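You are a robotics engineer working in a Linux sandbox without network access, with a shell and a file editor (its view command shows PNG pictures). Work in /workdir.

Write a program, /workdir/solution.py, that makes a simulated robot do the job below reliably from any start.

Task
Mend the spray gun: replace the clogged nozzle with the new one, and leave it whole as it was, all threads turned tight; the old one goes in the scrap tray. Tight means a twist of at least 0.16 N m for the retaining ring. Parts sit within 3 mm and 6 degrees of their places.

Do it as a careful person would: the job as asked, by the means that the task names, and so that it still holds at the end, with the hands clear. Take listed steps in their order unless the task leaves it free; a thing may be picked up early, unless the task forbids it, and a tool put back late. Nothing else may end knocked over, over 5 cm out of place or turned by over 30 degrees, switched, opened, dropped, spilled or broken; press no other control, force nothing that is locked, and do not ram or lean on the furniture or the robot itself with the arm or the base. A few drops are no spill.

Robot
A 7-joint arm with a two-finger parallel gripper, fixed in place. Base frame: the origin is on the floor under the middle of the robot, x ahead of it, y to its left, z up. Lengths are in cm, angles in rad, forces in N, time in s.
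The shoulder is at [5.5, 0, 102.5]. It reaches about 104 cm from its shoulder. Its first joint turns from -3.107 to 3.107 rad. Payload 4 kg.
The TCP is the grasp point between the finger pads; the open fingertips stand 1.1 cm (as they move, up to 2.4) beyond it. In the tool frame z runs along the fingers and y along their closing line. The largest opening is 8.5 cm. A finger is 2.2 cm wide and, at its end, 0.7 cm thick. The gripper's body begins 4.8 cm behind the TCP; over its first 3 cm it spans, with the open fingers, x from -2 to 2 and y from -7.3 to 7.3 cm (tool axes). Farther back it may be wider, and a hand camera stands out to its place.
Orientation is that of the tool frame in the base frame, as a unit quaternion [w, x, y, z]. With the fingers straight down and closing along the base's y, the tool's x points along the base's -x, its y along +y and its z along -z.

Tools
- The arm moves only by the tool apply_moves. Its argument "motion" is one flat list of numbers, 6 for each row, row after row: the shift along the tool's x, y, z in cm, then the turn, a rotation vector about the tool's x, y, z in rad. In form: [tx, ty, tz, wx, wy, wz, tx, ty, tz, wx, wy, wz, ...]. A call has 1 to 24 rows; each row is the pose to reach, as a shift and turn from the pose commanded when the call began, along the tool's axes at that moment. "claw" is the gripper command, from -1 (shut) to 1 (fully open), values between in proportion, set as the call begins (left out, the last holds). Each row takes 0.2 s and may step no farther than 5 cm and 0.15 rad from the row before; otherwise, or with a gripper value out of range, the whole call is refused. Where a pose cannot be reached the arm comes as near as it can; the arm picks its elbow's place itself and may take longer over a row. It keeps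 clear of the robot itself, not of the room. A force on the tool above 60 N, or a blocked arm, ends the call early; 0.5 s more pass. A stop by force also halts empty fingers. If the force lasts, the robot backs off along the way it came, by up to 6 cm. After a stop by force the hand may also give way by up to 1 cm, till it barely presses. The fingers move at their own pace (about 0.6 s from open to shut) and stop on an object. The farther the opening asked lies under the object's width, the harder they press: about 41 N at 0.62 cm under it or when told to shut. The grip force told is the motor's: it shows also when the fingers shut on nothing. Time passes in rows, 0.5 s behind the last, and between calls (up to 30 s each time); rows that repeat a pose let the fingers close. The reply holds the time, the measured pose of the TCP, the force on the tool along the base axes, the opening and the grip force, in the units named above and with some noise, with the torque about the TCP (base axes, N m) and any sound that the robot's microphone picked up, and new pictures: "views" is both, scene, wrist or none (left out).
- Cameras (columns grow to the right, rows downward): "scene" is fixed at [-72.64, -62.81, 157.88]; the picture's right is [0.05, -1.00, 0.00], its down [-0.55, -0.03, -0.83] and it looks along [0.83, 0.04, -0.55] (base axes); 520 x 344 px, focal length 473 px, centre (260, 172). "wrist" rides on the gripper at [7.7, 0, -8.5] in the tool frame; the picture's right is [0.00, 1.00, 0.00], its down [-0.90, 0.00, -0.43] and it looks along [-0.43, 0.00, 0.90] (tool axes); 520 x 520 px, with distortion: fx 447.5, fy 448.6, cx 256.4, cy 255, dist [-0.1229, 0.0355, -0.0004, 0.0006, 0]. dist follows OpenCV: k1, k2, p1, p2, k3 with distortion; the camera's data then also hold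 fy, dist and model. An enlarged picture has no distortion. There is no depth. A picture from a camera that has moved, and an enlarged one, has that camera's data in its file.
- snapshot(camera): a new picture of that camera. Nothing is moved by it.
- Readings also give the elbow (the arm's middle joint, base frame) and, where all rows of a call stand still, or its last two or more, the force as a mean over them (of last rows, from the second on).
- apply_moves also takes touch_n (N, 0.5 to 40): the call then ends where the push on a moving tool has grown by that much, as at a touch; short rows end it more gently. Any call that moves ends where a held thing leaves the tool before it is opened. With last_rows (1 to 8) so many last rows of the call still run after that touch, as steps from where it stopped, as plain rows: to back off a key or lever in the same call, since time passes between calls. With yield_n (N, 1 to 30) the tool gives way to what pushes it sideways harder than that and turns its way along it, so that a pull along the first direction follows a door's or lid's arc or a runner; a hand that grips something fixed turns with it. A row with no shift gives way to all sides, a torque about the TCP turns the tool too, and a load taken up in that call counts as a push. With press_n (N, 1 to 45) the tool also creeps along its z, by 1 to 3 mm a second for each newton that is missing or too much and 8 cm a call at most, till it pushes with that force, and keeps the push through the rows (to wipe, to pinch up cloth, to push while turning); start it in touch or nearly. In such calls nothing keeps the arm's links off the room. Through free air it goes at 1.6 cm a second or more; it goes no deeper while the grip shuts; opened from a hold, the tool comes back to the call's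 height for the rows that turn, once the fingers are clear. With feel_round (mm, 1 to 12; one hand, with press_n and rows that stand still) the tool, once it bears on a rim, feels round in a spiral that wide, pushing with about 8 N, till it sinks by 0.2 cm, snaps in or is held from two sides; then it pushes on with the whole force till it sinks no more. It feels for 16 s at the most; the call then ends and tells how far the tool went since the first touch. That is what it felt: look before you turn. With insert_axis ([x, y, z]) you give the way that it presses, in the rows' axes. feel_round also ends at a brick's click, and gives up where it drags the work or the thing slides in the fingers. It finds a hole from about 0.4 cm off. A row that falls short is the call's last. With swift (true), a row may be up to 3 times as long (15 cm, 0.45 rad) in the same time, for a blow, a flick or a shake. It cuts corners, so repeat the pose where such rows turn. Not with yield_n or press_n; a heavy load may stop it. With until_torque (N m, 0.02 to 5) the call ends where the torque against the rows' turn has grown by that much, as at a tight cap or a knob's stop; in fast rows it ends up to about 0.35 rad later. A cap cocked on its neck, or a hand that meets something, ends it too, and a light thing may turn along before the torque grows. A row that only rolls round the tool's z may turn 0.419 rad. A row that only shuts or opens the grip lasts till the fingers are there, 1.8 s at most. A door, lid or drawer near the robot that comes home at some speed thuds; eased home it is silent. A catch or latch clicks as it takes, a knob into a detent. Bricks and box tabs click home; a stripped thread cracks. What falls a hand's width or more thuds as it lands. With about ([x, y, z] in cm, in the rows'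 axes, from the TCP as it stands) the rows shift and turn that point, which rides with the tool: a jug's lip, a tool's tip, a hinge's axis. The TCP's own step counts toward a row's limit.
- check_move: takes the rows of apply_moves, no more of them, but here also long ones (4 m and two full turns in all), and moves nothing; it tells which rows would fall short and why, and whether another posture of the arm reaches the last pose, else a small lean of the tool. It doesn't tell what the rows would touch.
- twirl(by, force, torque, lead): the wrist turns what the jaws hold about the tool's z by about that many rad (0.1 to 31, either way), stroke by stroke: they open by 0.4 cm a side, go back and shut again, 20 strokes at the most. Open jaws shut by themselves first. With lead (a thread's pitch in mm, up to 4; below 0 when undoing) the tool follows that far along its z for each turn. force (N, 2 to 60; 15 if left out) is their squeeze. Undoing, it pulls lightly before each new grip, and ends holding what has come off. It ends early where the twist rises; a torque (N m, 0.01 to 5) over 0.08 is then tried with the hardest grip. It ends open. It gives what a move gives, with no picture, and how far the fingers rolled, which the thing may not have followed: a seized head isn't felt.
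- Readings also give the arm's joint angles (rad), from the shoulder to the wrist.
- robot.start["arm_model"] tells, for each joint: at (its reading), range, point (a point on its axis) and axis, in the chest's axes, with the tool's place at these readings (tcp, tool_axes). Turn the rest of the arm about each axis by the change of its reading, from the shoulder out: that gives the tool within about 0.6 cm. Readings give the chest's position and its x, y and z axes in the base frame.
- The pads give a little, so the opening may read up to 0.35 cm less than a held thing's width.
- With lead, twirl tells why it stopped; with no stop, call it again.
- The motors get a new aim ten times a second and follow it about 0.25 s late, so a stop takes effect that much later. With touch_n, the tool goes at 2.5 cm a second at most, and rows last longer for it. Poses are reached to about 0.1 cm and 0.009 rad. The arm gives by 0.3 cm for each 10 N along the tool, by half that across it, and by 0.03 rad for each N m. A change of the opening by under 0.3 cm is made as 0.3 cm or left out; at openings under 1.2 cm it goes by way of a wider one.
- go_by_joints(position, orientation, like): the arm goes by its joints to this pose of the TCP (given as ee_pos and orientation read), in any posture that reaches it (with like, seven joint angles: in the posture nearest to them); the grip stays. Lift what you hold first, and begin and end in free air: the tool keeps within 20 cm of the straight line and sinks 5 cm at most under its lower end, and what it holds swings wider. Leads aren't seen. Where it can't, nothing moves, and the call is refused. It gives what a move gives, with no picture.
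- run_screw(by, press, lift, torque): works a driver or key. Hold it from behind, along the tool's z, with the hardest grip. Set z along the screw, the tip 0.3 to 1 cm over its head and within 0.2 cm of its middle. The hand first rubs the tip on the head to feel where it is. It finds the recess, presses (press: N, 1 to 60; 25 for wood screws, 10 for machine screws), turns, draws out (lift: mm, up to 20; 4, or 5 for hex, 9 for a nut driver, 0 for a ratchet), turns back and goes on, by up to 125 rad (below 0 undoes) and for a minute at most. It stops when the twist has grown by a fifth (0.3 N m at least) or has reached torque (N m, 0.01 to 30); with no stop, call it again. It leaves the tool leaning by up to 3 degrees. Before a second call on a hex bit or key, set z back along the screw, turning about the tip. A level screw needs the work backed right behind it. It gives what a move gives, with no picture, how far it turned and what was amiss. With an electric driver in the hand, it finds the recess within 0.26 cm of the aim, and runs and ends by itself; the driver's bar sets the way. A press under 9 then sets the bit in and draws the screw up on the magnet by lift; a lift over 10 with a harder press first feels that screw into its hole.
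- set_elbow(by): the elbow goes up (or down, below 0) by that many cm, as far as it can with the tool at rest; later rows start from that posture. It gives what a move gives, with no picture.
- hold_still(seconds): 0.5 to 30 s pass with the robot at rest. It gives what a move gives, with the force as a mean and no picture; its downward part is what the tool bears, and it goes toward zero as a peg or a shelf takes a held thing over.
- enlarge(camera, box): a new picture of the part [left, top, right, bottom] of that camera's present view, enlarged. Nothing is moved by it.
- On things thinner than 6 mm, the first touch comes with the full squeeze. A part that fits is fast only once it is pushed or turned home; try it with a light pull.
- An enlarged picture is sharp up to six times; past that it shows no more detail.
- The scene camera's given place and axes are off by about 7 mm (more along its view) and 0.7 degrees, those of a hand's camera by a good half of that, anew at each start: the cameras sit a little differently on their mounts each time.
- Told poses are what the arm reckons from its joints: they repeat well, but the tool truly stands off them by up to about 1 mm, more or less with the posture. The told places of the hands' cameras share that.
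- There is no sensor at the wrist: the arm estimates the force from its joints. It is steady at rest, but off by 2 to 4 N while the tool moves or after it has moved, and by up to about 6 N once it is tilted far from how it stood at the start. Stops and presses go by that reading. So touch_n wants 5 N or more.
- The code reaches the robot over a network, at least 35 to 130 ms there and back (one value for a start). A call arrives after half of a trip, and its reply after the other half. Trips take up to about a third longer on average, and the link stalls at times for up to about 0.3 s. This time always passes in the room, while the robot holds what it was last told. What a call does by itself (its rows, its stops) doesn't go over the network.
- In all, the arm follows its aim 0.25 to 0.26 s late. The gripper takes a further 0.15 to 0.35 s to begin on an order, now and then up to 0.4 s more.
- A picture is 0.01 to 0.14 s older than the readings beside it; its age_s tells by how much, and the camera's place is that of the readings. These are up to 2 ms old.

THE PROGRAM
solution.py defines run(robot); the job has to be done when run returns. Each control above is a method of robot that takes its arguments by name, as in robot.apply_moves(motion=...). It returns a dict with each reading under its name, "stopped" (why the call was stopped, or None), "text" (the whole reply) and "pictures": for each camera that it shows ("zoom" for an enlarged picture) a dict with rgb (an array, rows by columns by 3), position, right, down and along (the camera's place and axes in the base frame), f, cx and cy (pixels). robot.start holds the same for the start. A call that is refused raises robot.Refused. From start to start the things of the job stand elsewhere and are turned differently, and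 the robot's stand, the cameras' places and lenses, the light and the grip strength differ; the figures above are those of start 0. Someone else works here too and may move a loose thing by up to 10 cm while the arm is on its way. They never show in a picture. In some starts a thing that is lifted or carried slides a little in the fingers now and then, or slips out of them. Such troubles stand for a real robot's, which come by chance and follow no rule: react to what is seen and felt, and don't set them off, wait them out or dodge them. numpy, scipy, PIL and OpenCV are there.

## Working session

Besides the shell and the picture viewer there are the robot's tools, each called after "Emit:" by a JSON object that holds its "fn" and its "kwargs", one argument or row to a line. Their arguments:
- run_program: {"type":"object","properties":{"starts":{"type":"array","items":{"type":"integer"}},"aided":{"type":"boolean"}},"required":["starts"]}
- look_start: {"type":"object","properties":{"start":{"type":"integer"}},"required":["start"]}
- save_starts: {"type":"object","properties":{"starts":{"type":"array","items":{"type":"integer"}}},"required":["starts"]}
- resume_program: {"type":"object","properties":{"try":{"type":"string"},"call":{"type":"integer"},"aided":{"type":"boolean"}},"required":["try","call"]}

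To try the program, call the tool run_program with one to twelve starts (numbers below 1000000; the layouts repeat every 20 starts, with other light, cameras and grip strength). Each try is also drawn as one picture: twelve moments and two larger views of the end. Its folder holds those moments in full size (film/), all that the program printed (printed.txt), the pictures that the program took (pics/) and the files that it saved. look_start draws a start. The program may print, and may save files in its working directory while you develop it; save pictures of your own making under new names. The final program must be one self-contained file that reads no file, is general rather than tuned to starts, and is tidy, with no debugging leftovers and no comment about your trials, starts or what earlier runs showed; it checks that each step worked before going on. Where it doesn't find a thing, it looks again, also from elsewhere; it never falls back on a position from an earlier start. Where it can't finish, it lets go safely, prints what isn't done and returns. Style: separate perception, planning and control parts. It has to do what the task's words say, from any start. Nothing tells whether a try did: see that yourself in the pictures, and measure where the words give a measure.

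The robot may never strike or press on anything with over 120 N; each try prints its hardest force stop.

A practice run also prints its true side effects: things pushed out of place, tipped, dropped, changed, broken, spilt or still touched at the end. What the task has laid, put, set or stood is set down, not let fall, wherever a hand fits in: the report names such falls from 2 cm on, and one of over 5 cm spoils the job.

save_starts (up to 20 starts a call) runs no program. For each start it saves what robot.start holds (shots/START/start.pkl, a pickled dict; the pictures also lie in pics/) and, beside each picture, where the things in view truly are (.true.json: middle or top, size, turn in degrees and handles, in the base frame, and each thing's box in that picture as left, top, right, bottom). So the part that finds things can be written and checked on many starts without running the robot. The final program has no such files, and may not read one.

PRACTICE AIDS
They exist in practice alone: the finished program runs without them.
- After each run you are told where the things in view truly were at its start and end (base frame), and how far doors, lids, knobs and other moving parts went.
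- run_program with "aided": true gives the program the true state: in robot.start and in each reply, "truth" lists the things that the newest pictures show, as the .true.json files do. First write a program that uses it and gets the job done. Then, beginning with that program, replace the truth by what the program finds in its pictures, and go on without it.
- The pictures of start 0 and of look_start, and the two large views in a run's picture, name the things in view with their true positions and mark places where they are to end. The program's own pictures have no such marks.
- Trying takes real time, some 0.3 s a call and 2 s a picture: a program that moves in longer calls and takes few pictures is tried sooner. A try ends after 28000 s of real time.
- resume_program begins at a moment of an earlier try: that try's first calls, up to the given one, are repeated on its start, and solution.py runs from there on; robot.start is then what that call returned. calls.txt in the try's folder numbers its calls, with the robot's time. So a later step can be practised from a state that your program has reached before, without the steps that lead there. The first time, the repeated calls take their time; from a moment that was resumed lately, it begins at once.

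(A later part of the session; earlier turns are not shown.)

```bash
cd /workdir; cat src/a_head.py src/b_shape.py src/c_parts.py src/d_view.py
```

```text
"""Mend the spray gun: swap the clogged nozzle for the new one and close the gun again.

Lengths are in cm, angles in rad, places in the robot's base frame. The file has four parts:
the models of the parts, perception, planning and control; the job itself comes last.
"""
import contextlib
import itertools
from dataclasses import dataclass
from functools import cached_property

import cv2
import numpy as np
from scipy import ndimage
from scipy.optimize import least_squares
from scipy.spatial.transform import Rotation

UP = np.array([0.0, 0.0, 1.0])


class Trouble(Exception):
    """A step could not be done."""


def unit(v):
    return v / np.linalg.norm(v, axis=-1, keepdims=True)


def wrap(angle, period=2 * np.pi):
    """The equivalent angle nearest to zero."""
    return (angle + period / 2) % period - period / 2


def turn(rotvec):
    return Rotation.from_rotvec(rotvec).as_matrix()


def level(heading):
    """The horizontal unit vector with that heading."""
    return np.array([np.cos(heading), np.sin(heading), 0.0])


def at_height(point, z):
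    return np.array([point[0], point[1], z])


@dataclass(frozen=True)
class Pose:
    """A frame: its origin and its axes, as columns."""
    p: np.ndarray
    R: np.ndarray

    def __matmul__(self, other):
        return Pose(self.apply(other.p), self.R @ other.R)

    def apply(self, points):
        return np.asarray(points, float) @ self.R.T + self.p

    def inverse(self):
        return Pose(-self.R.T @ self.p, self.R.T)

    def shifted(self, shift):
        return Pose(self.p + shift, self.R)

    def turned(self, rotvec, about):
        rotation = turn(rotvec)
        return Pose(about + rotation @ (self.p - about), rotation @ self.R)

    def near(self, other, distance, angle):
        between = self.inverse() @ other
        return np.linalg.norm(between.p) < distance and Rotation.from_matrix(between.R).magnitude() < angle

    @property
    def axis(self):
        return self.R[:, 2]

    @property
    def yaw(self):
        return float(np.arctan2(self.R[1, 0], self.R[0, 0]))

    @property
    def tilt(self):
        return float(np.arccos(np.clip(self.R[2, 2], -1, 1)))

    @property
    def lying(self):
        return self.tilt > 1.1


def upright(point, yaw=0.0):
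    return Pose(np.array(point, float), turn(UP * yaw))


IDENTITY = upright([0, 0, 0])


# ======================================================================================
# Models of the parts
# ======================================================================================

class Shape:
    """A turned part in its own frame: z along its axis, from its foot up.

    skin and bore are its outer and inner profiles as (radius, z), from the foot up; rims are the
    sharp circular edges; horn is (inner x at the root, inner x at the top, outer x, half width,
    z of the root, z of the top) of the two horns that stand on its x axis.
    """

    def __init__(self, skin, rims, bore=None, horn=None):
        self.skin = np.array(skin, float)
        self.rims = rims
        self.bore = None if bore is None else np.array(bore, float)
        self.horn = horn
        self.radius = self.skin[:, 0].max()
        self.height = horn[5] if horn else self.skin[-1, 1]
        self.middle = UP * (self.skin[0, 1] + self.height) / 2

    def depth(self, tilt):
        """How far its lowest point lies under its middle at that tilt."""
        return (self.skin[:, 0] * np.sin(tilt) + (self.middle[2] - self.skin[:, 1]) * np.cos(tilt)).max()

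    def holds(self, points):
        """Which of these points lie within the material."""
        x, y, z = np.moveaxis(points, -1, 0)
        r = np.hypot(x, y)
        skim = 0.012
        inside = (r < np.interp(z, self.skin[:, 1], self.skin[:, 0]) - skim)
        inside &= (z > self.skin[0, 1] + skim) & (z < self.skin[-1, 1] - skim)
        if self.bore is not None:
            inside &= r > np.interp(z, self.bore[:, 1], self.bore[:, 0]) + skim
        if self.horn:
            root, tip, outer, half, low, high = self.horn
            inside |= ((abs(x) > np.interp(z, [low, high], [root, tip]) + skim) & (abs(x) < outer - skim)
                       & (abs(y) < half - skim) & (z > low - 0.2) & (z < high - skim))
        return inside

    def edges(self, eye, spacing=0.1):
        """Points and tangents of the edges that can be seen from eye."""
        lines = self._flanks(eye) + self._horn_lines()
        pieces = [self._circle(r, z, spacing) for r, z in self.rims] + self._shoulders(eye, spacing)
        for a, b in lines:
            count = max(1, int(np.linalg.norm(b - a) / spacing))
            share = (np.arange(count)[:, None] + 0.5) / count
            pieces.append((a + share * (b - a), np.tile(unit(b - a), (count, 1))))
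        points, tangents = (np.concatenate(column) for column in zip(*pieces))
        steps = np.geomspace(0.03, 5.0, 40)[:, None, None]
        seen = ~self.holds(points + steps * unit(eye - points)).any(axis=0)
        return points[seen], tangents[seen]

    @staticmethod
    def _circle(r, z, spacing):
        angle = np.linspace(0, 2 * np.pi, max(20, int(2 * np.pi * r / spacing)), endpoint=False)
        c, s = np.cos(angle), np.sin(angle)
        return np.c_[r * c, r * s, np.full_like(c, z)], np.c_[-s, c, np.zeros_like(c)]

    def _flanks(self, eye):
        """The straight outlines of the cones and cylinders."""
        lines = []
        for (r0, z0), (r1, z1) in zip(self.skin[:-1], self.skin[1:]):
            if z1 - z0 > 0.05:
                cosine = (r0 + (r1 - r0) / (z1 - z0) * (eye[2] - z0)) / max(np.hypot(*eye[:2]), 1e-6)
                for side in (-1, 1) if abs(cosine) < 1 else ():
                    out = level(np.arctan2(eye[1], eye[0]) + side * np.arccos(cosine))
                    lines.append((r0 * out + z0 * UP, r1 * out + z1 * UP))
        return lines

    def _shoulders(self, eye, spacing):
        """The arcs along which a blunt corner of the profile makes the outline."""
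        profile = np.vstack([[0, self.skin[0, 1]], self.skin, [0, self.skin[-1, 1]]])
        arcs = []
        for before, (r, z), after in zip(profile, profile[1:], profile[2:]):
            if (r, z) not in self.rims:
                points, tangents = self._circle(r, z, spacing)
                sight = eye - points
                outward = (sight[:, :2] * points[:, :2]).sum(axis=1) / r
                faces = [dz * outward - dr * sight[:, 2] > 0 for dr, dz in ((r, z) - before, after - (r, z))]
                arcs.append((points[faces[0] != faces[1]], tangents[faces[0] != faces[1]]))
        return arcs

    def _horn_lines(self):
        if not self.horn:
            return []
        root, tip, outer, half, low, high = self.horn
        lines = [((tip, -half, high), (tip, half, high)), ((outer, -half, high), (outer, half, high)),
                 ((root, -half, low), (root, half, low))]
        for y in (-half, half):
            lines += [((tip, y, high), (outer, y, high)), ((root, y, low), (tip, y, high)),
                      ((outer, y, low), (outer, y, high))]
        return [tuple(np.array(line) * [side, 1, 1]) for line in lines for side in (-1, 1)]


RING = Shape(skin=[(2.23, 0.0), (2.23, 1.45), (2.06, 1.65)], rims=[(2.06, 1.65), (1.394, 1.65)],
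             bore=[(1.85, 0.0), (1.85, 1.25), (1.394, 1.251), (1.394, 1.65)])
CAP = Shape(skin=[(1.72, 0.0), (1.72, 0.39), (1.325, 0.391), (1.325, 2.23), (1.105, 2.7)],
            rims=[(1.72, 0.39), (1.105, 2.7), (0.213, 2.7)], horn=(0.622, 0.935, 1.174, 0.393, 2.7, 3.556))
NOZZLE = Shape(skin=[(0.455, 0.0), (0.455, 1.0), (0.802, 1.06), (0.802, 2.365), (0.225, 3.17), (0.161, 3.477)],
               rims=[(0.455, 0.0), (0.802, 1.06), (0.161, 3.477)])

# The gun's frame has its origin in the middle of the neck's top face, on which the cap sits.
NECK = Shape(skin=[(1.788, -1.24), (1.788, -0.19), (1.68, 0.0)], rims=[(1.68, 0.0), (0.634, 0.0)])
HEAD = Shape(skin=[(2.23, -0.91), (2.23, 0.51), (2.06, 0.71), (1.325, 0.711), (1.325, 2.23), (1.105, 2.7)],
             rims=[(2.06, 0.71), (1.394, 0.71), (1.105, 2.7), (0.213, 2.7)], horn=CAP.horn)
NECK_HEIGHT = 8.6    # of that face above the bench
RING_DROP = 0.93     # of the tight ring's foot below that face
RING_START = 0.5     # of the loose ring's foot, as it rests on the start of the thread
RING_LIP = 1.4       # above the ring's foot
NOZZLE_DROP = 1.06   # of the seated nozzle's foot
THREAD_LEAD = 0.15
PLATE_REACH, PLATE_HEIGHT = 8.5, 1.2    # of the plate that the gun is bolted to

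BRASS, BLUE, RED, GREEN = (44, 20), (217, 17), (2, 16), (152, 28)    # hue and its leeway, in degrees
SURE = 0.5    # the share of a shape's edges that a picture has to bear out


@dataclass(eq=False)
class Part:
    """A loose part: what it is like, and what is known of where it is."""
    name: str
    shape: Shape
    width: float               # across which it is gripped,
    band: tuple                # between these heights above its foot
    drop: float                # of its foot below the neck's top, when it is put on the gun
    entry: float               # the height above that at which it has to be lined up
    tint: tuple = None
    toppled: float = None      # its tilt on its side, if a fall is apt to leave it so
    sure: float = SURE
    pose: Pose = None          # where it was last
    found: bool = False        # whether it is taken to be there still
    upset: bool = False        # whether it may have fallen

    @cached_property
    def hull(self):
        return post(np.zeros(3), self.shape.radius, self.shape.height)

    @property
    def middle(self):
        return self.pose.apply(self.shape.middle)

    def lies_at(self, pose):
        """Notes the outcome of looking for the part: its pose, or None."""
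        self.found = pose is not None
        self.upset |= not self.found and self.pose is not None
        self.pose = pose or self.pose


def gun_parts():
    """The ring, the cap, the clogged nozzle, and the new one, which mirrors what is round it."""
    nozzle = dict(shape=NOZZLE, width=1.6, band=(1.4, 2.36), drop=NOZZLE_DROP, entry=1.5, toppled=np.pi / 2)
    return (Part("retaining ring", RING, width=4.46, band=(0.35, 1.45), drop=RING_START, entry=3.3, tint=BLUE),
            Part("air cap", CAP, width=2.65, band=(0.85, 2.23), drop=0.0, entry=2.9, tint=BRASS, toppled=1.77),
            Part("clogged nozzle", tint=RED, **nozzle), Part("new nozzle", sure=0.4, **nozzle))


class Hand:
    """The gripper at some opening, as boxes in the tool's frame."""
    PAD = 1.1                            # half the width of a finger
    CAMERA = np.array([7.7, 0.0, -8.5])
    CAMERA_PITCH = 0.445                 # of the tool, for the camera to look straight down
    PITCHES = (-0.82, 1.06)              # between which the hand's body stays above its fingertips

    def __init__(self, opening):
        self.tip = np.interp(opening, [1.6, 2.7, 4.4, 6.0, 8.5], [2.4, 2.35, 2.2, 1.9, 1.1])
        gap, tip = opening / 2, self.tip
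        finger = np.array([[[-self.PAD, gap, tip - 4.0], [self.PAD, gap + 0.75, tip]],
                           [[-self.PAD, gap, tip - 4.0], [self.PAD, gap + 1.6, tip - 0.8]],
                           [[-1.6, gap, -4.8], [1.6, gap + 2.8, tip - 2.6]]])
        self.fingers = np.concatenate([finger, np.sort(finger * [1, -1, 1], axis=1)])
        self.boxes = np.concatenate([self.fingers, [[[-2.0, -5.0 - gap / 2, -4.8], [2.0, 5.0 + gap / 2, -2.6]],
                                                    [[-2.0, -7.3, -7.8], [2.0, 7.3, -4.8]],
                                                    [[-6.5, -4.8, -16.0], [10.3, 4.8, -7.2]],
                                                    [[-4.8, -4.8, -36.0], [8.0, 4.8, -16.0]]]])


def box_distance(points, boxes):
    """How far each point lies from the nearest of the boxes."""
    points = points[..., None, :]
    outside = np.maximum(np.maximum(boxes[:, 0] - points, points - boxes[:, 1]), 0)
    return np.sqrt((outside ** 2).sum(axis=-1).min(axis=-1))


def post(foot, radius, height):
    """Points on an upright cylinder."""
    angles = np.linspace(0, 2 * np.pi, int(12 * radius) + 4, endpoint=False)
    rings = [(radius, z) for z in np.linspace(0, height, int(height / 0.6) + 2)]
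    rings += [(r, height) for r in np.arange(0, radius, 0.6)]
    return foot + np.array([r * level(angle) + z * UP for r, z in rings for angle in angles])


# ======================================================================================
# Perception
# ======================================================================================

class View:
    """A picture and its camera. mount is the correction to the camera's told pose."""

    def __init__(self, picture, mount=IDENTITY):
        self.rgb = picture["rgb"]
        self.told = Pose(np.array(picture["position"], float),
                         np.column_stack([picture[k] for k in ("right", "down", "along")]))
        self.camera = self.told @ mount
        self.focal = np.array([picture["f"], picture.get("fy", picture["f"])])
        self.centre = np.array([picture["cx"], picture["cy"]]) - 0.5
        self.lens = np.array(picture.get("dist", np.zeros(5)), float)
        self.size = np.array(self.rgb.shape[1::-1])
        self._edge_maps = {}

    def _distort(self, xy):
        k1, k2, p1, p2, k3 = self.lens
        x, y = xy[..., 0], xy[..., 1]
        r2 = x * x + y * y
        radial = 1 + r2 * (k1 + r2 * (k2 + r2 * k3))
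        return np.stack([x * radial + 2 * p1 * x * y + p2 * (r2 + 2 * x * x),
                         y * radial + 2 * p2 * x * y + p1 * (r2 + 2 * y * y)], axis=-1)

    def pixels(self, points):
        local = self.camera.inverse().apply(points)
        xy = np.clip(local[..., :2] / np.maximum(local[..., 2:], 1e-3), -2, 2)
        return self._distort(xy) * self.focal + self.centre

    def rays(self, pixels):
        seen = (np.asarray(pixels, float) - self.centre) / self.focal
        xy = seen
        for _ in range(8):
            xy = xy + seen - self._distort(xy)
        return unit(np.concatenate([xy, np.ones_like(xy[..., :1])], axis=-1) @ self.camera.R.T)

    def on_plane(self, pixels, z):
        """Where the rays of these pixels meet the level plane at height z."""
        rays = self.rays(pixels)
        return self.camera.p + rays * (z - self.camera.p[2]) / np.minimum(rays[..., 2:], -1e-3)

    def scale(self, point):
        """Pixels per cm at that point."""
        return self.focal[0] / max((point - self.camera.p) @ self.camera.axis, 1.0)

    def shows(self, pixels, margin=0):
        return ((pixels >= margin) & (pixels <= self.size - 1 - margin)).all(axis=-1)

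    @cached_property
    def slopes(self):
        """The colour gradient's tensor (xx, xy, yy) at each pixel, in units of the grain."""
        smooth = cv2.GaussianBlur(self.rgb.astype(np.float32), (0, 0), 1.2)
        gx, gy = (cv2.Sobel(smooth, cv2.CV_32F, dx, 1 - dx, scale=1 / 8) for dx in (1, 0))
        tensor = np.dstack([(gx * gx).sum(2), (gx * gy).sum(2), (gy * gy).sum(2)])
        grain = np.percentile(tensor[..., 0] + tensor[..., 2], 30)
        return tensor / np.clip(grain, 0.08, 0.6)

    def edge_map(self, sector, stride):
        """The edges whose normal lies in that twelfth of a half turn, at every stride-th pixel."""
        if (sector, stride) not in self._edge_maps:
            edges = edginess(self.slopes, level(sector * np.pi / 12)[:2].astype(np.float32))
            edges = cv2.dilate(edges, np.ones((2 * (stride // 2) + 1,) * 2))
            self._edge_maps[sector, stride] = cv2.GaussianBlur(edges, (0, 0), 0.7 * stride)[::stride, ::stride]
        return self._edge_maps[sector, stride]


def sample(image, pixels):
    """The image's values at these pixels, interpolated; zero outside it."""
    pixels = np.asarray(pixels, np.float32)
    flat = pixels.reshape(-1, 2)
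    rows = np.pad(flat, ((0, -len(flat) % 512), (0, 0))).reshape(-1, 512, 2)
    values = cv2.remap(image, rows, None, cv2.INTER_LINEAR).reshape(rows.size // 2, -1)[:len(flat)]
    return values.reshape(pixels.shape[:-1] + image.shape[2:])


def across(slopes, normals):
    """The squared gradient along the normals."""
    nx, ny = normals[..., 0], normals[..., 1]
    return np.maximum(slopes[..., 0] * nx * nx + 2 * slopes[..., 1] * nx * ny + slopes[..., 2] * ny * ny, 0)


def edginess(slopes, normals):
    """From 0 to 1: how surely an edge with that normal is there."""
    strength = across(slopes, normals)
    aligned = np.maximum(3 * strength - 2 * (slopes[..., 0] + slopes[..., 2]), 0)
    return aligned / (strength + 6.0)


# ---- fitting a shape's edges to pictures ---------------------------------------------

def outline(view, shape, pose, hidden=None, spacing=0.1):
    """The shape's edges in this view: points in its own frame, pixels and normals."""
    own, tangents = shape.edges(pose.inverse().apply(view.camera.p), spacing)
    points = pose.apply(own)
    pixels = view.pixels(points)
    along = view.pixels(pose.apply(own + 0.01 * tangents)) - pixels
    keep = view.shows(pixels, 3) & (np.linalg.norm(along, axis=1) > 0.002 * view.scale(pose.p))
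    if hidden is not None:
        steps = np.linspace(0.05, 5.0, 30)[:, None, None]
        keep &= ~hidden(points + steps * unit(view.camera.p - points)).any(axis=0)
    return own[keep], pixels[keep], unit(along[keep])[:, ::-1] * [1, -1]


def slide(view, shape, pose, reach, hidden=None):
    """Slides the shape, at its height, by up to reach to where it fits best: the score and the pose."""
    _, pixels, normals = outline(view, shape, pose, hidden, 0.15)
    if len(pixels) < 10:
        return 0.0, pose
    middle = pose.apply(shape.middle)
    stride = max(1, int(view.scale(middle) / 35))
    span = int(np.ceil(reach * view.scale(middle) / stride))
    sectors = np.round(np.arctan2(normals[:, 1], normals[:, 0]) / np.pi * 12).astype(int) % 12
    total = np.zeros((2 * span + 1, 2 * span + 1), np.float32)
    for sector in np.unique(sectors):
        edges = np.pad(view.edge_map(sector, stride), span + 1)
        for u, v in np.round(pixels[sectors == sector] / stride).astype(int) + 1:
            total += edges[v:v + 2 * span + 1, u:u + 2 * span + 1]
    v, u = np.unravel_index(total.argmax(), total.shape)
    there = view.on_plane(view.pixels(middle) + (np.array([u, v]) - span) * stride, middle[2])
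    return float(total[v, u]) / len(pixels), pose.shifted(there - middle)


def nearest_edges(view, pixels, normals, reach):
    """For each outline point, the picture's best edge along its normal: its pixel and its weight."""
    steps = np.arange(-np.ceil(reach), np.ceil(reach) + 0.1, 0.5)
    slopes = sample(view.slopes, pixels[:, None] + steps[:, None] * normals[:, None])
    strength = np.sqrt(across(slopes, normals[:, None]))
    sure = edginess(slopes, normals[:, None])
    left, middle, right = strength[:, :-2], strength[:, 1:-1], strength[:, 2:]
    merit = ((middle >= left) & (middle > right)) * sure[:, 1:-1] * middle ** 0.25
    merit *= np.exp(-(steps[1:-1] / reach) ** 2)
    pick = np.arange(len(pixels)), merit.argmax(axis=1)
    bend = np.minimum(left[pick] - 2 * middle[pick] + right[pick], -1e-6)
    offset = steps[1:-1][pick[1]] + np.clip(0.25 * (left[pick] - right[pick]) / bend, -0.25, 0.25)
    return pixels + offset[:, None] * normals, np.where(merit[pick] > 0, sure[:, 1:-1][pick], 0.0)


def refine(views, shape, pose, spread, axes=np.eye(3), hidden=None):
    """Moves the shape till its edges fall on the pictures' edges: the support and the pose.

    spread is how far the pose may be off: the shifts along the axes, then the turns about them.
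    """
    middle, spread = pose.apply(shape.middle), np.array(spread, float)

    def moved(x):
        return pose.turned(axes @ x[3:], middle).shifted(axes @ x[:3])

    def misses(x, matches):
        parts, now = [x / spread], moved(x)
        for view, own, normals, slack, found, weight in matches:
            miss = ((view.pixels(now.apply(own)) - found) * normals).sum(axis=1) * 3 / slack
            parts.append(weight * np.sign(miss) * np.sqrt(np.log1p(miss ** 2)))
        return np.concatenate(parts)

    x = np.zeros(6)
    for reach in (0.15, 0.1, 0.06, 0.04):
        matches = []
        for view in views:
            own, pixels, normals = outline(view, shape, moved(x), hidden)
            if len(own) < 10:
                return 0.0, pose
            slack = max(reach * view.scale(middle), 2.0)
            matches.append((view, own, normals, slack, *nearest_edges(view, pixels, normals, slack)))
        x = least_squares(misses, x, x_scale=spread, max_nfev=12, args=(matches,)).x
    return float(np.mean([support(view, shape, moved(x), hidden) for view in views])), moved(x)


def support(view, shape, pose, hidden=None):
    """The share of the shape's edges that the picture bears out."""
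    _, pixels, normals = outline(view, shape, pose, hidden)
    if len(pixels) < 10:
        return 0.0
    slack = max(0.03 * view.scale(pose.p), 1.2)
    found, weight = nearest_edges(view, pixels, normals, slack + 1)
    return float(np.mean(weight * (np.linalg.norm(found - pixels, axis=1) < slack)))


def best_fit(view, shape, poses, reach, spread, axes=np.eye(3), hidden=None, keep=2):
    """The best fit that is to be had from one of these poses: the support and the pose."""
    slid = sorted((slide(view, shape, pose, reach, hidden) for pose in poses), key=lambda fit: -fit[0])
    fits = [refine([view], shape, slide(view, shape, pose, 0.3, hidden)[1], spread, axes, hidden)
            for _, pose in slid[:keep]]
    return max(fits, key=lambda fit: fit[0])
```

```bash
cd /workdir; cat src/e_spot.py src/f_chart.py src/g_eyes.py
```

```text
# ---- spotting things by their colour -------------------------------------------------

def tinted(rgb, tint, saturation=0.45):
    """Which pixels have that tint."""
    hue, strength, value = np.moveaxis(cv2.cvtColor(rgb.astype(np.float32) / 255, cv2.COLOR_RGB2HSV), -1, 0)
    return (abs(wrap(hue - tint[0], 360)) < tint[1]) & (strength > saturation) & (value > 0.1)


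def patches(mask, least):
    """The connected patches of at least that many pixels, each as an array of (column, row)."""
    labels, _ = ndimage.label(mask)
    found = [np.column_stack(where[::-1]) for where in ndimage.value_indices(labels, ignore_value=0).values()]
    return [patch for patch in found if len(patch) >= least]


def gun_guesses(view):
    """Where the gun's head may be, the likeliest first: brass within blue, with the mat round it."""
    blue, green = tinted(view.rgb, BLUE), tinted(view.rgb, GREEN, 0.25)
    rows, columns = np.indices(blue.shape)
    guesses = []
    for patch in patches(tinted(view.rgb, BRASS, 0.55), 20):
        middle = patch.mean(axis=0)
        scale = np.sqrt(len(patch) / 4.5)
        away = np.hypot(columns - middle[0], rows - middle[1]) / scale
        merit = min(blue[away < 3.2].mean(), 0.25) * (green[(away > 4) & (away < 13)].mean() + 0.05)
        if merit > 0.01:
            ray = view.rays(middle)
            guesses.append((merit, view.camera.p + ray * view.focal[0] / scale / (ray @ view.camera.axis)))
    return [point for _, point in sorted(guesses, key=lambda guess: -guess[0])]


# ---- the bench from above ------------------------------------------------------------

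def disc(radius):
    rows, columns = np.indices((2 * int(radius) + 1,) * 2) - int(radius)
    return (np.hypot(rows, columns) <= radius).astype(np.uint8)


def bare_mat(view):
    """Which pixels show the mat's green, in light or in shadow."""
    smooth = cv2.GaussianBlur(view.rgb, (0, 0), 1.0)
    green = tinted(smooth, GREEN, 0.25)
    purity = np.log(smooth + 8.0) @ [-0.7, 1.0, -0.3]
    return green & (purity > 0.65 * np.median(purity[green])) if green.any() else green


def tray_red(view):
    return tinted(view.rgb, RED)


def broad(mask, side):
    """The part of the mask that squares with this side fit into."""
    covered = np.zeros(mask.shape, bool)
    offsets = np.moveaxis(np.indices((2 * int(side) + 1,) * 2) - int(side), 0, -1)
    for angle in np.arange(6) * np.pi / 12:
        square = (abs(offsets @ turn(UP * angle)[:2, :2]).max(axis=-1) <= side / 2).astype(np.uint8)
        covered |= cv2.morphologyEx(mask.astype(np.uint8), cv2.MORPH_OPEN, square) > 0
    return covered


def specks(view, z):
    """The middles, as pixels, of small things on a mat at height z."""
    scale = view.focal[0] / (view.camera.p[2] - z)
    other = ~bare_mat(view)
    near_broad = cv2.dilate(broad(other, 2.2 * scale).astype(np.uint8), disc(0.25 * scale)) > 0
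    small = other & ~near_broad
    joined = cv2.dilate(small.astype(np.uint8), disc(0.4 * scale)) > 0
    middles = []
    for patch in patches(joined, 1):
        core = patch[small[patch[:, 1], patch[:, 0]]]
        if 0.04 < len(core) / scale ** 2 < 6 and np.ptp(core, axis=0).max() < 4.5 * scale:
            middles.append(core.mean(axis=0))
    return middles


class Chart:
    """What lies where round a point on the mat, as these views from above show it; front points to the robot's side."""
    CELL, REACH = 0.25, 48.0
    TRAY_HEIGHT, TRAY_FLOOR = 3.0, 0.4

    def __init__(self, views, centre, front):
        steps = np.arange(-self.REACH, self.REACH, self.CELL)
        self.cells = centre + np.stack(np.meshgrid(steps, steps, [0.0]), axis=-1)[:, :, 0]
        self.mat = self._seen(views, bare_mat, 0.0)
        forward = (self.cells - centre) @ front
        abreast = self.mat & (abs((self.cells - centre) @ np.cross(front, UP)) < 15)
        self.bench = forward < (np.percentile(forward[abreast], 99) if abreast.any() else np.inf)
        self.tray = self._nearest_tray(self._seen(views, tray_red, self.TRAY_HEIGHT),
                                       self._seen(views, bare_mat, self.TRAY_HEIGHT), centre)

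    def _seen(self, views, classify, height):
        """The cells that, at this height above the mat, belong to a class in any of the views."""
        seen = np.zeros(self.cells.shape[:2], bool)
        for view in views:
            seen |= sample(classify(view).astype(np.float32), view.pixels(self.cells + height * UP)) > 0.5
        return seen

    def _nearest_tray(self, red, mat, centre):
        solid = broad(ndimage.binary_fill_holes(red & ~mat), 5.0 / self.CELL)
        tray = np.zeros_like(solid)
        found = patches(solid, 60 / self.CELL ** 2)
        if found:
            columns, rows = min(found, key=lambda patch: np.linalg.norm(
                self.cells[patch[:, 1], patch[:, 0]].mean(axis=0) - centre)).T
            tray[rows, columns] = True
        return tray

    def depth(self, mask):
        """How far within the mask each cell lies."""
        return ndimage.distance_transform_edt(mask) * self.CELL

    @cached_property
    def obstacles(self):
        """Points on a roof that covers the bigger things: the broader a thing, the taller it may be."""
        things = broad(~self.mat & self.bench, 2.2 / self.CELL)
        near_tray = self.depth(~self.tray) < 1.0
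        height = np.minimum(1.5 + 2.2 * self.depth(things & ~near_tray), 28.0)
        height[self.tray] = np.where(self.depth(self.tray) < 1.2, self.TRAY_HEIGHT, self.TRAY_FLOOR)[self.tray]
        thinned = np.zeros_like(things)
        thinned[::2, ::2] = True
        chosen = (things & ~near_tray | self.tray) & thinned
        return self.cells[chosen] + height[chosen, None] * UP


# ---- looking with the robot's cameras ------------------------------------------------

class Eyes:
    """Takes pictures from where the arm stands and measures the parts in them."""

    def __init__(self, robot, arm):
        self.robot, self.arm = robot, arm
        self.mount = IDENTITY    # the correction to the wrist camera's told pose
        self.mat = None          # the mat's height
        self._lens = View(robot.start["pictures"]["wrist"])
        self._fixing = arm.pose.inverse() @ self._lens.told

    def look(self, camera="wrist"):
        picture = self.robot.snapshot(camera=camera)["pictures"][camera]
        return View(picture, self.mount if camera == "wrist" else IDENTITY)

    def zoom(self, point, radius, scene=None):
        """An enlarged picture of the ball round that point: by the wrist camera, or within the scene view."""
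        self._lens.camera = self.arm.pose @ self._fixing @ self.mount
        view = scene or self._lens
        half = np.clip(radius * view.scale(point), 20, view.size.min() / 2 - 1)
        middle = np.clip(view.pixels(point), half, view.size - half)
        box = [int(edge) for edge in (*(middle - half), *(middle + half))]
        picture = self.robot.enlarge(camera="scene" if scene else "wrist", box=box)["pictures"]["zoom"]
        return View(picture, IDENTITY if scene else self.mount)

    def behind_fingers(self):
        to_tool, fingers = self.arm.pose.inverse(), Hand(self.arm.opening).fingers
        return lambda points: box_distance(to_tool.apply(points), fingers) == 0

    def gun_in_sight(self, camera):
        """The gun's rough pose, or None if this camera doesn't show it."""
        view = self.look(camera)
        for guess in gun_guesses(view)[:3]:
            close = self.zoom(guess, 5.5, view if camera == "scene" else None)
            eye = close.camera.p
            poses = [upright(eye + (guess - eye) * stretch - 2 * UP, yaw)
                     for stretch in np.geomspace(0.78, 1.28, 11) for yaw in np.arange(4) * np.pi / 4]
            quality, pose = best_fit(close, HEAD, poses, 1.5, [5, 5, 5, 0.001, 0.001, 0.5])
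            if quality > SURE:
                return pose
        return None

    def sight_head(self, gun):
        """A close view of the gun's head and the pose that this view alone gives it, or None."""
        view = self.zoom(gun.apply(HEAD.middle), 4.2)
        spread, hidden = [1, 1, 1, 0.001, 0.001, 0.2], self.behind_fingers()
        poses = [gun.shifted(rise * UP) for rise in (-1.0, -0.5, 0.0, 0.5, 1.0)]
        _, pose = best_fit(view, HEAD, poses, 1.8, spread, hidden=hidden)
        poses = [upright(pose.p, gun.yaw + yaw) for yaw in np.arange(-8, 8) * np.pi / 16]
        quality, pose = best_fit(view, HEAD, poses, 0.3, spread, hidden=hidden)
        return (view, pose) if quality > SURE else None

    def calibrate(self, sightings):
        """Finds how the camera sits, so that all sightings of the head agree; returns the gun's pose."""
        marks = [(view.told, view.camera.inverse().apply(pose.apply(HEAD.middle))) for view, pose in sightings]

        def places(x):
            return np.array([(told @ Pose(x[:3], turn(x[3:]))).apply(mark) for told, mark in marks])

        def misses(x):
            return np.r_[x / [0.3, 0.3, 0.3, 0.005, 0.005, 0.005], (places(x) - places(x).mean(axis=0)).ravel() / 0.04]

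        x = least_squares(misses, np.zeros(6)).x
        self.mount = Pose(x[:3], turn(x[3:]))
        views = [view for view, _ in sightings]
        for view in views:
            view.camera = view.told @ self.mount
        gun = upright(places(x).mean(axis=0) - HEAD.middle, sightings[-1][1].yaw)
        gun = refine(views, HEAD, gun, [0.1, 0.1, 0.1, 0.001, 0.001, 0.1])[1]
        self.mat = gun.p[2] - NECK_HEIGHT
        return upright(gun.p, gun.yaw)

    def locate(self, part, expected, reach):
        """The part's pose, if it is within reach of the expected one or has fallen near there; else None."""
        shape, hidden = part.shape, self.behind_fingers()
        middle = expected.apply(shape.middle)
        view = self.zoom(middle, shape.radius + reach + 0.8 + 1.5 * part.upset)
        yaws = expected.yaw + (np.arange(-4, 4) * np.pi / 8 if shape.horn else np.zeros(1))
        spin = 0.3 if shape.horn else 0.001

        def fit(poses, sway, slip, keep):
            return best_fit(view, shape, poses, reach + part.upset, [0.3, 0.3, slip, sway, sway, max(spin, 10 * sway)],
                            hidden=hidden, keep=keep)

        def sighted(z):
            return view.on_plane(view.pixels(middle), z)

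        fits = []
        if expected.tilt < 0.01:
            quality, pose = fit([upright(expected.p, yaw) for yaw in yaws], 0.005, 0.03, 2)
            fits.append((quality, upright(pose.p, pose.yaw)))
        if part.upset and part.toppled:
            low = self.mat + shape.depth(part.toppled)
            quality, pose = fit(tipped(shape, sighted(low), part.toppled, 36, yaws[::2]), 0.02, 0.03, 4)
            fits.append((quality + 0.35 * stands_out(view, shape, pose) - 0.1, pose))
            quality, pose = fit(tipped(shape, sighted(max(middle[2], low + 0.6)), part.toppled, 36, yaws[::2]), 0.1, 0.4, 4)
            fits.append((quality - 0.12, pose))
        if part.upset and middle[2] > self.mat + NECK_HEIGHT / 2:
            leans = ((0.0, 1), (0.22, 6), (0.48, 12), (0.78, 16))
            quality, pose = fit([pose for rise in (-0.3, 0.5, 1.4) for lean, count in leans
                                 for pose in tipped(shape, sighted(middle[2] + rise), lean, count, yaws[::2])], 0.15, 0.5, 8)
            fits.append((quality - 0.05, pose))
        quality, pose = max(fits, key=lambda found: found[0], default=(0.0, None))
        return pose if quality > part.sure else None

    def in_hand(self, part, held):
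        """The held part's pose in the tool's frame, or None; held is where it was before."""
        shape, tool = part.shape, self.arm.pose
        expected = tool @ held
        middle = expected.apply(shape.middle)
        view, hidden = self.zoom(middle, shape.radius + 1.8), self.behind_fingers()
        spread = [0.3, 0.03, 0.3, 0.01, 0.1, 0.1 if shape.horn else 0.001]
        poses = [expected.turned(tool.R[:, 1] * pitch, middle).shifted(tool.axis * sunk)
                 for pitch in (0, -0.15, 0.15, -0.3, 0.3) for sunk in (0, -0.4, 0.4, 0.8)]
        quality, pose = best_fit(view, shape, poses, 1.0, spread, tool.R, hidden, keep=3)
        return tool.inverse() @ pose if quality > part.sure else None

    def through_ring(self, ring, cap):
        """The level shift that centres the ring's lip on the cap, given about where both are; zero if in doubt."""
        view, fingers = self.zoom(ring.apply(RING.middle), 3.2), self.behind_fingers()

        def fit(shape, pose, other, place):
            return refine([view], shape, pose, [0.1, 0.1, 0.0005, 0.0005, 0.0005, 0.02],
                          hidden=lambda points: fingers(points) | other.holds(place.inverse().apply(points)))

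        qualities, (ring, cap) = zip(fit(RING, ring, CAP, cap), fit(CAP, cap, RING, ring))
        return at_height(cap.p - ring.apply(RING_LIP * UP), 0.0) * (min(qualities) > SURE)

    def ground_is(self, kind, spot, radius, boxes):
        """Whether what can be seen of the ground round the spot, past these boxes in the tool's frame, is of that kind."""
        view, points = self.look(), post(spot, radius, 0.0)
        sight = points + np.linspace(0, 0.8, 30)[:, None, None] * (view.camera.p - points)
        pixels = view.pixels(points[(box_distance(self.arm.pose.inverse().apply(sight), boxes) > 0.2).all(axis=0)])
        seen = sample(kind(view).astype(np.float32), pixels[view.shows(pixels)]) if len(pixels) else []
        return len(seen) < 10 or np.mean(seen) > 0.8


def tipped(shape, middle, lean, count, yaws=(0.0,)):
    """The shape's poses with its middle there, tipped by lean in that many directions."""
    return [upright(middle - shape.middle, yaw).turned(lean * level(2 * np.pi * k / count), middle)
            for k in range(count) for yaw in yaws]


def stands_out(view, shape, pose):
    """From 0 to 1: how clearly the view shows something along the shape's axis, with the mat on both sides."""
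    spine = pose.apply(np.linspace(0.1, 0.9, 12)[:, None] * shape.height * UP)
    side = (shape.radius + 0.3) * unit(np.cross(pose.axis, view.camera.p - pose.p))
    mat = bare_mat(view).astype(np.float32)
    return (1 - sample(mat, view.pixels(spine)).mean()) * sample(mat, view.pixels([spine + side, spine - side])).mean()


def part_guesses(view, part, z):
    """Where the part may be on or near a mat at height z, going by its colour; the likeliest first."""
    if part.tint is None:
        coloured = cv2.dilate((tinted(view.rgb, BRASS) | tinted(view.rgb, BLUE)).astype(np.float32), disc(5))
        return [view.on_plane(pixel, z + 2.0) for pixel in specks(view, z) if not sample(coloured, pixel)]
    scale = view.focal[0] / (view.camera.p[2] - z)
    mat = bare_mat(view)
    rows, columns = np.indices(mat.shape)
    guesses = []
    mask = cv2.morphologyEx(tinted(view.rgb, part.tint).astype(np.uint8), cv2.MORPH_CLOSE, disc(0.3 * scale))
    for patch in patches(mask, 0.15 * (part.width * scale) ** 2):
        if np.ptp(patch, axis=0).max() < 8 * scale:
            middle = patch.mean(axis=0)
            about = mat[np.hypot(columns - middle[0], rows - middle[1]) < 7 * scale].mean()
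            guesses.append((about, view.on_plane(middle, z + 1.5)))
    return [point for about, point in sorted(guesses, key=lambda guess: -guess[0]) if about > 0.1]
```

```bash
cd /workdir; cat src/h_plan.py src/i_arm.py
```

```text
# ======================================================================================
# Planning
# ======================================================================================

HOVER = 4.5        # above a grip or a seat, for the last look
PLAY = 1.4         # by which the fingers open wider than a part
OVERLOOK = 39.0    # the camera's height over the mat for a survey; the hand is then above everything
HEADINGS = np.radians(np.arange(0, 360, 10))


def pointing(heading, pitch=0.0):
    """The tool's axes: fingers down, the camera's side toward heading, the fingers pitched toward that side."""
    return np.column_stack([level(heading), level(heading - np.pi / 2), -UP]) @ turn([0, pitch, 0])


def heading_of(pose):
    return np.arctan2(pose.R[0, 1], -pose.R[1, 1])


def pitch_of(pose):
    return np.arctan2(pose.R[2, 0], -pose.R[2, 2])


class Reach:
    """Which poses the arm can take, and the way from one to another."""
    MOST_ROLL, MOST_BEND = 2.55, 1.95    # of the last two joints

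    def __init__(self, start):
        model = start["arm_model"]
        points = np.array(model["point"], float)
        shoulder = at_height(points[0], points[1, 2])
        self.shoulder = shoulder + start["chest position"]
        self.upper_arm, self.forearm, self.hand = (
            np.linalg.norm(a - b) for a, b in ((shoulder, points[3]), (points[3], points[5]), (points[5], model["tcp"])))

    def bearing(self, point):
        return np.arctan2(*(point - self.shoulder)[1::-1])

    def roll(self, pose):
        """How far the hand is turned from having its camera on the far side."""
        return wrap(heading_of(pose) - self.bearing(pose.p))

    def elbow(self, pose):
        """Where the elbow is at its highest with the tool at that pose; None if the pose is too near or too far."""
        wrist = pose.p - self.hand * pose.axis - self.shoulder
        span, out = np.linalg.norm(wrist), unit(wrist)
        if not 27 < span < self.upper_arm + self.forearm - 1.2:
            return None
        along = (span ** 2 + self.upper_arm ** 2 - self.forearm ** 2) / (2 * span)
        return self.shoulder + along * out + np.sqrt(self.upper_arm ** 2 - along ** 2) * unit(UP - out[2] * out)

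    def allows(self, pose):
        """Whether the arm takes the pose with its wrist bent downward and its last two joints clear of their ends."""
        elbow = self.elbow(pose)
        if elbow is None or abs(self.roll(pose)) > self.MOST_ROLL:
            return False
        forearm = unit(pose.p - self.hand * pose.axis - elbow)
        under = unit(forearm[2] * forearm - UP)
        ahead, down, aside = np.array([forearm, under, np.cross(forearm, under)]) @ pose.axis
        return ahead > np.cos(self.MOST_BEND) and down > 0.22 and abs(aside) < 1.8 * down

    def path(self, a, b, step, swing):
        """Poses from a to b, no more than step and swing apart, with the hand rolling the way that it can."""
        spin = wrap(self.bearing(b.p) - self.bearing(a.p)) + self.roll(b) - self.roll(a)
        lean = Rotation.from_matrix(a.R.T @ turn(-spin * UP) @ b.R).as_rotvec()
        count = int(max(np.linalg.norm(b.p - a.p) / step, (abs(spin) + np.linalg.norm(lean)) / swing)) + 1
        return [Pose(a.p + share * (b.p - a.p), turn(share * spin * UP) @ a.R @ turn(share * lean))
                for share in np.arange(1, count + 1) / count]

    def along(self, waypoints, step, swing):
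        return [pose for leg in zip(waypoints, waypoints[1:]) for pose in self.path(*leg, step, swing)]

    def way(self, a, b):
        """Waypoints from a to b; the fingers point straight down in between if the arm can't go there directly."""
        def faults(waypoints):
            return sum(5 * (self.elbow(pose) is None) + (not self.allows(pose)) for pose in self.along(waypoints, 3.0, 0.2))

        def down(end, share):
            return Pose(a.p + share * (b.p - a.p), pointing(heading_of(end)))

        detours = ([a, down(a, first), down(b, last), b] for first in (0.0, 0.5) for last in (1.0, 0.5))
        return min([[a, b], *detours], key=faults) if faults([a, b]) else [a, b]


def hand_boxes(opening, part=None, held=None):
    """The hand's boxes, with one more round the part that it holds."""
    boxes = Hand(opening).boxes
    if part is None:
        return boxes
    surface = held.apply(part.hull)
    return np.concatenate([boxes, [[surface.min(axis=0), surface.max(axis=0)]]])


def clearance(pose, boxes, obstacles, enough, rises=(0.0,)):
    """How near the boxes come to the obstacles with the tool at these heights over that pose, up to enough."""
    for rise in rises:
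        points = pose.shifted(rise * UP).inverse().apply(obstacles)
        near = ((points > boxes[:, 0].min(axis=0) - enough) & (points < boxes[:, 1].max(axis=0) + enough)).all(axis=1)
        enough = box_distance(points[near], boxes).min(initial=enough)
    return enough


def grip_on(part, pose, heading, pitch=0.0, offset=0.0):
    """The tool's pose for gripping a standing or leaning part by its band, offset along the pads from their middle."""
    low, high = part.band
    axes = turn(np.cross(UP, pose.axis) / np.sinc(pose.tilt / np.pi)) @ pointing(heading, pitch)
    overlap = ((high - low) / 2 - Hand.PAD * abs(np.sin(pitch)) - offset * np.sin(pitch)) / np.cos(pitch)
    contact = np.array([offset, 0, Hand(part.width).tip - overlap])
    return Pose(pose.apply((low + high) / 2 * UP) - axes @ contact, axes)


def grip_on_lying(part, pose, side, slant, askew=0.0):
    """The tool's pose for gripping a lying part, with the fingers slanted toward its foot and clear of any flange there.

    side is 1 to have the camera over the part's foot, and -1 to have it over its top.
    """
    shape, top = part.shape, np.arctan2(*pose.axis[1::-1])
    axes = pointing(top + askew + np.pi * (side > 0), side * slant)
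    tip = Hand(part.width).tip
    pads = np.array(list(itertools.product((-Hand.PAD, Hand.PAD), (-part.width / 2, part.width / 2),
                                           (tip, tip - 1.5 * shape.radius)))) @ axes.T
    ground = pose.apply(shape.middle)[2] - shape.depth(pose.tilt)
    over_foot = at_height(pose.p, ground + 0.2 - pads[:, 2].min())
    flange = shape.skin[shape.skin[:, 0] > part.width / 2 + 0.1, 1].max(initial=0.0)
    along = (flange + 0.35 - ((over_foot + pads - pose.p) @ pose.axis).min()) / (level(top) @ pose.axis)
    return Pose(over_foot + along * level(top), axes)


def squared_up(part, held):
    """The part's pose in the tool's frame once the jaws have set it parallel to their pads."""
    return held.turned(np.cross(held.axis, unit(held.axis * [1, 0, 1])), held.apply(part.shape.middle))


def standing_on(spot):
    """The ways to stand a part on the spot, each with its penalty."""
    return [(0.0, upright(spot, yaw)) for yaw in HEADINGS]


def lying_on(spot, part, held):
    """The poses in which the held part can be laid on the spot."""
    pitch = np.arctan(held.axis[2] / (held.axis[0] or 1e-9))
    attitudes = [pointing(heading, pitch) @ held.R for heading in HEADINGS]
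    return [Pose(spot + part.shape.radius * UP - axes @ part.shape.middle, axes) for axes in attitudes]


def slanted_grips(part, pose):
    """Grips on a lying part after which the hand can stand it up, each with its penalty."""
    return [(0.0, grip_on_lying(part, pose, 1, part.toppled - 0.73)), (0.5, grip_on_lying(part, pose, -1, part.toppled - 0.88))]


def search_pattern(count):
    """Level shifts that cover a disc evenly, from its middle outward."""
    return [0.07 * np.sqrt(k) * level(2.4 * k) for k in range(count)]


class Planner:
    """Chooses grips, places and routes that the arm can reach and that keep it off the obstacles."""

    def __init__(self, reach):
        self.reach = reach

    def workable(self, pose):
        return Hand.PITCHES[0] < pitch_of(pose) < Hand.PITCHES[1] and all(
            self.reach.allows(pose.shifted(rise * UP)) for rise in (0, HOVER))

    def best(self, options, part, obstacles):
        """Of (penalty, pose), the workable pose with the most room for the least penalty, or None; and its room.

        The room is that of the whole way down to the pose.
        """
        best, least, boxes = (None, 0.0), np.inf, hand_boxes(part.width + PLAY)
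        for penalty, pose in sorted(options, key=lambda option: option[0]):
            if penalty >= least:
                break
            if self.workable(pose):
                room = clearance(pose, boxes, obstacles, 2.0, np.arange(0, 10, 1.5))
                cost = penalty + 2.0 - room + 6 * max(0.6 - room, 0)
                if cost < least and room > 0.15:
                    best, least = (pose, room), cost
        return best

    def grip(self, part, obstacles, liked_heading, goals):
        """The tool's pose for taking the part, if possible so that it can be brought to one of the goals; or None."""
        if part.pose.lying:
            options = slanted_grips(part, part.pose) + [
                (2.5 + abs(slant) + 4 * abs(askew), grip_on_lying(part, part.pose, side, slant, askew))
                for side in (-1, 1) for slant in (0, -0.3, 0.3, 0.6) for askew in (0, -0.25, 0.25, -0.45, 0.45)]
        else:
            options = [(0.25 * abs(wrap(swing)) + 3 * abs(pitch) + 1.5 * abs(offset),
                        grip_on(part, part.pose, liked_heading + swing, pitch, offset))
                       for swing in HEADINGS for pitch in (0, -0.12, 0.12, -0.25, 0.25) for offset in (0, -0.4, 0.4)]
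            carries = [goal @ part.pose.inverse() for goal in goals or [part.pose]]
            options = [(penalty + 10 * abs(pose.R[2, 1]) + 6 * (not any(self.workable(c @ pose) for c in carries)), pose)
                       for penalty, pose in options]
        return self.best(options, part, obstacles)[0]

    def placing(self, part, held, options, obstacles, liked_roll):
        """Of (penalty, pose of the part), the best to bring the held part to with room to let go; or None."""
        tools = [(penalty, pose @ held.inverse()) for penalty, pose in options]
        tool, room = self.best([(penalty + 0.3 * abs(self.reach.roll(tool) - liked_roll), tool)
                                for penalty, tool in tools], part, obstacles)
        return tool @ held if room > 0.8 else None

    def setting_down(self, part, held, spots, obstacles, liked_roll):
        """The held part's pose on the first of the spots that will do, or None.

        It is stood if the grip allows that; else it is laid so that a slanted grip can take it next.
        """
        stood = (standing_on(spot) for spot in spots)
        laid = ([(0.0, pose) for pose in lying_on(spot, part, held)
                 if self.best(slanted_grips(part, pose), part, obstacles)[1] > 1.5] for spot in spots)
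        return next(filter(None, (self.placing(part, held, options, obstacles, liked_roll)
                                  for options in itertools.chain(stood, laid))), None)

    def route(self, here, goal, boxes, obstacles, ceiling):
        """Waypoints up, over and down to the goal, as low as the obstacles allow; or None."""
        def raised(pose):
            poses = [pose.shifted(rise * UP) for rise in np.arange(0, max(ceiling - pose.p[2], 0) + 1, 2.0)]
            return poses[:1] + [pose for pose in poses[1:] if self.reach.allows(pose)]

        best, most = None, 0.2
        for a, b in sorted(itertools.product(raised(here), raised(goal)),
                           key=lambda ends: sorted((end.p[2] for end in ends), reverse=True)):
            waypoints, room = self.reach.way(a, b), 1.5
            for pose in self.reach.along(waypoints, 1.5, 0.15):
                room = clearance(pose, boxes, obstacles, room)
                if room <= most:
                    break
            if room > most:
                best, most = waypoints + [goal], room
            if most >= 1.5:
                break
        return best

    def overlook(self, point, across):
        """The tool's pose from which the camera looks straight down on that point of the mat, or None."""
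        bearing = self.reach.bearing(point)
        for heading in (bearing + wrap(across - bearing, np.pi), bearing):
            for pitch in Hand.CAMERA_PITCH + np.array([0.0, 0.2, 0.4]):
                axes = pointing(heading, pitch)
                back = level(heading) * np.tan(pitch - Hand.CAMERA_PITCH)
                pose = Pose(point + OVERLOOK * (UP - back) - axes @ Hand.CAMERA, axes)
                if self.reach.allows(pose):
                    return pose
        return None

    def round_head(self, gun):
        """Poses from which the camera sees the gun's head from many sides and distances."""
        head, poses = gun.apply(HEAD.middle), []
        for roll, pitch, distance in ((0.0, 0.0, 11.5), (1.7, 0.0, 7.5), (1.2, 0.4, 6.5),
                                      (-1.0, 0.0, 5.5), (-2.4, -0.35, 7.0), (-2.2, 0.0, 5.5)):
            axes = pointing(self.reach.bearing(head) + roll, pitch)
            poses.append(Pose(head - distance * axes[:, 2], axes))
        return [pose for pose in poses if self.reach.allows(pose)]


def ranked_spots(chart, room, least, enough, near):
    """Cells with at least that room, the best first: roomy, and close to the point near."""
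    cells, room = chart.cells[::4, ::4], room[::4, ::4]
    cost = np.linalg.norm((cells - near)[..., :2], axis=-1) - 2.0 * np.minimum(room, enough)
    return cells[room >= least][np.argsort(cost[room >= least])]


def parking_spots(chart, part, others, gun):
    """Places on the bare mat where the part may stand, away from the other parts."""
    room = chart.depth(chart.mat)
    for other in others:
        away = np.linalg.norm((chart.cells - other.middle)[..., :2], axis=-1)
        room = np.minimum(room, away - other.shape.radius - 2.0)
    return ranked_spots(chart, room, part.shape.radius + 1.5, part.shape.radius + 4.5, gun.p)


def tray_spots(chart, gun):
    return ranked_spots(chart, chart.depth(chart.tray), 2.8, 4.5, gun.p) + chart.TRAY_FLOOR * UP


# ======================================================================================
# Control
# ======================================================================================

class Arm:
    """Moves the tool and works the gripper. pose is the tool's pose as measured, aim as commanded."""
    WIDEST = 8.5

    def __init__(self, robot, reach):
        self.robot, self.reach = robot, reach
        self.reading = robot.start
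        self.aim = self.pose
        self.closed = False    # whether the fingers were last told to grip

    @property
    def pose(self):
        w, x, y, z = self.reading["orientation"]
        return Pose(np.array(self.reading["ee_pos"], float), Rotation.from_quat([x, y, z, w]).as_matrix())

    @property
    def opening(self):
        return self.reading["grip_width"]

    @property
    def twist(self):
        """The torque against a clockwise turn about the vertical."""
        return self.reading["moment"][2]

    def grips(self, width):
        return self.reading["finger_force"] > 4 and abs(self.opening - width) < 0.6

    def _rows(self, rows, **options):
        self.reading = self.robot.apply_moves(motion=[float(value) for value in np.ravel(rows)], **options)
        aim = self.aim @ Pose(np.array(rows[-1][:3]), turn(rows[-1][3:]))
        arrived = not self.reading["stopped"] and aim.near(self.pose, 1.0, 0.08)
        self.aim = aim if arrived else self.pose
        return arrived

    def move(self, goal, step=3.0, swing=0.13, **options):
        """Goes straight to the goal, by step and swing a row; tells whether it got there without a stop."""
        poses = self.reach.path(self.aim, goal, step, swing) + [goal]
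        for first in range(0, len(poses), 20):
            to_tool = self.aim.inverse()
            steps = [to_tool @ pose for pose in poses[first:first + 20]]
            if not self._rows([[*row.p, *Rotation.from_matrix(row.R).as_rotvec()] for row in steps], **options):
                return False
        return True

    def settle(self, within):
        """In free air, nudges the tool till it stands within that distance of its aim, and about true to it."""
        goal = self.aim
        for _ in range(4):
            left = goal.inverse() @ self.pose
            slant = Rotation.from_matrix(left.R).as_rotvec()
            if np.linalg.norm(left.p * [1, 1, 0.5]) < within and np.linalg.norm(slant) < 0.012:
                return
            share = 1.0 if np.linalg.norm(left.p) > 0.2 else 0.6
            self.aim = goal @ Pose(share * left.p, turn(slant * (np.linalg.norm(slant) > 0.008)))
            self.move(goal)

    def raise_elbow(self):
        """Brings the elbow back up if it has sunk to the side."""
        highest = self.reach.elbow(self.pose)
        if highest is not None and highest[2] - self.reading["elbow"][2] > 6.0:
            self.reading = self.robot.set_elbow(by=float(highest[2] - self.reading["elbow"][2]))
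            self.aim = self.pose

    def feel_to(self, goal, step=0.5, force=7.0):
        """Goes slowly to the goal; tells whether it got there without touching anything."""
        return self.move(goal, step, 0.05, touch_n=force)

    def roll(self, angle, rise, swing=0.35, **options):
        """Turns anticlockwise about the downward fingers as it rises; tells whether it got through."""
        count = int(abs(angle) / swing) + 1
        shares = [*np.arange(1, count + 1) / count, 1.0]
        return self._rows([[0, 0, -rise * share, 0, 0, -angle * share] for share in shares], **options)

    def open_to(self, width):
        self._rows(np.zeros((1, 6)), claw=float(np.clip(2 * width / self.WIDEST - 1, -1, 1)))
        self.closed = False

    def close_on(self, width, squeeze=0.7):
        """Closes to squeeze under that width; tells whether something as wide is held."""
        self.open_to(width - squeeze)
        self.closed = True
        return self.grips(width)
```

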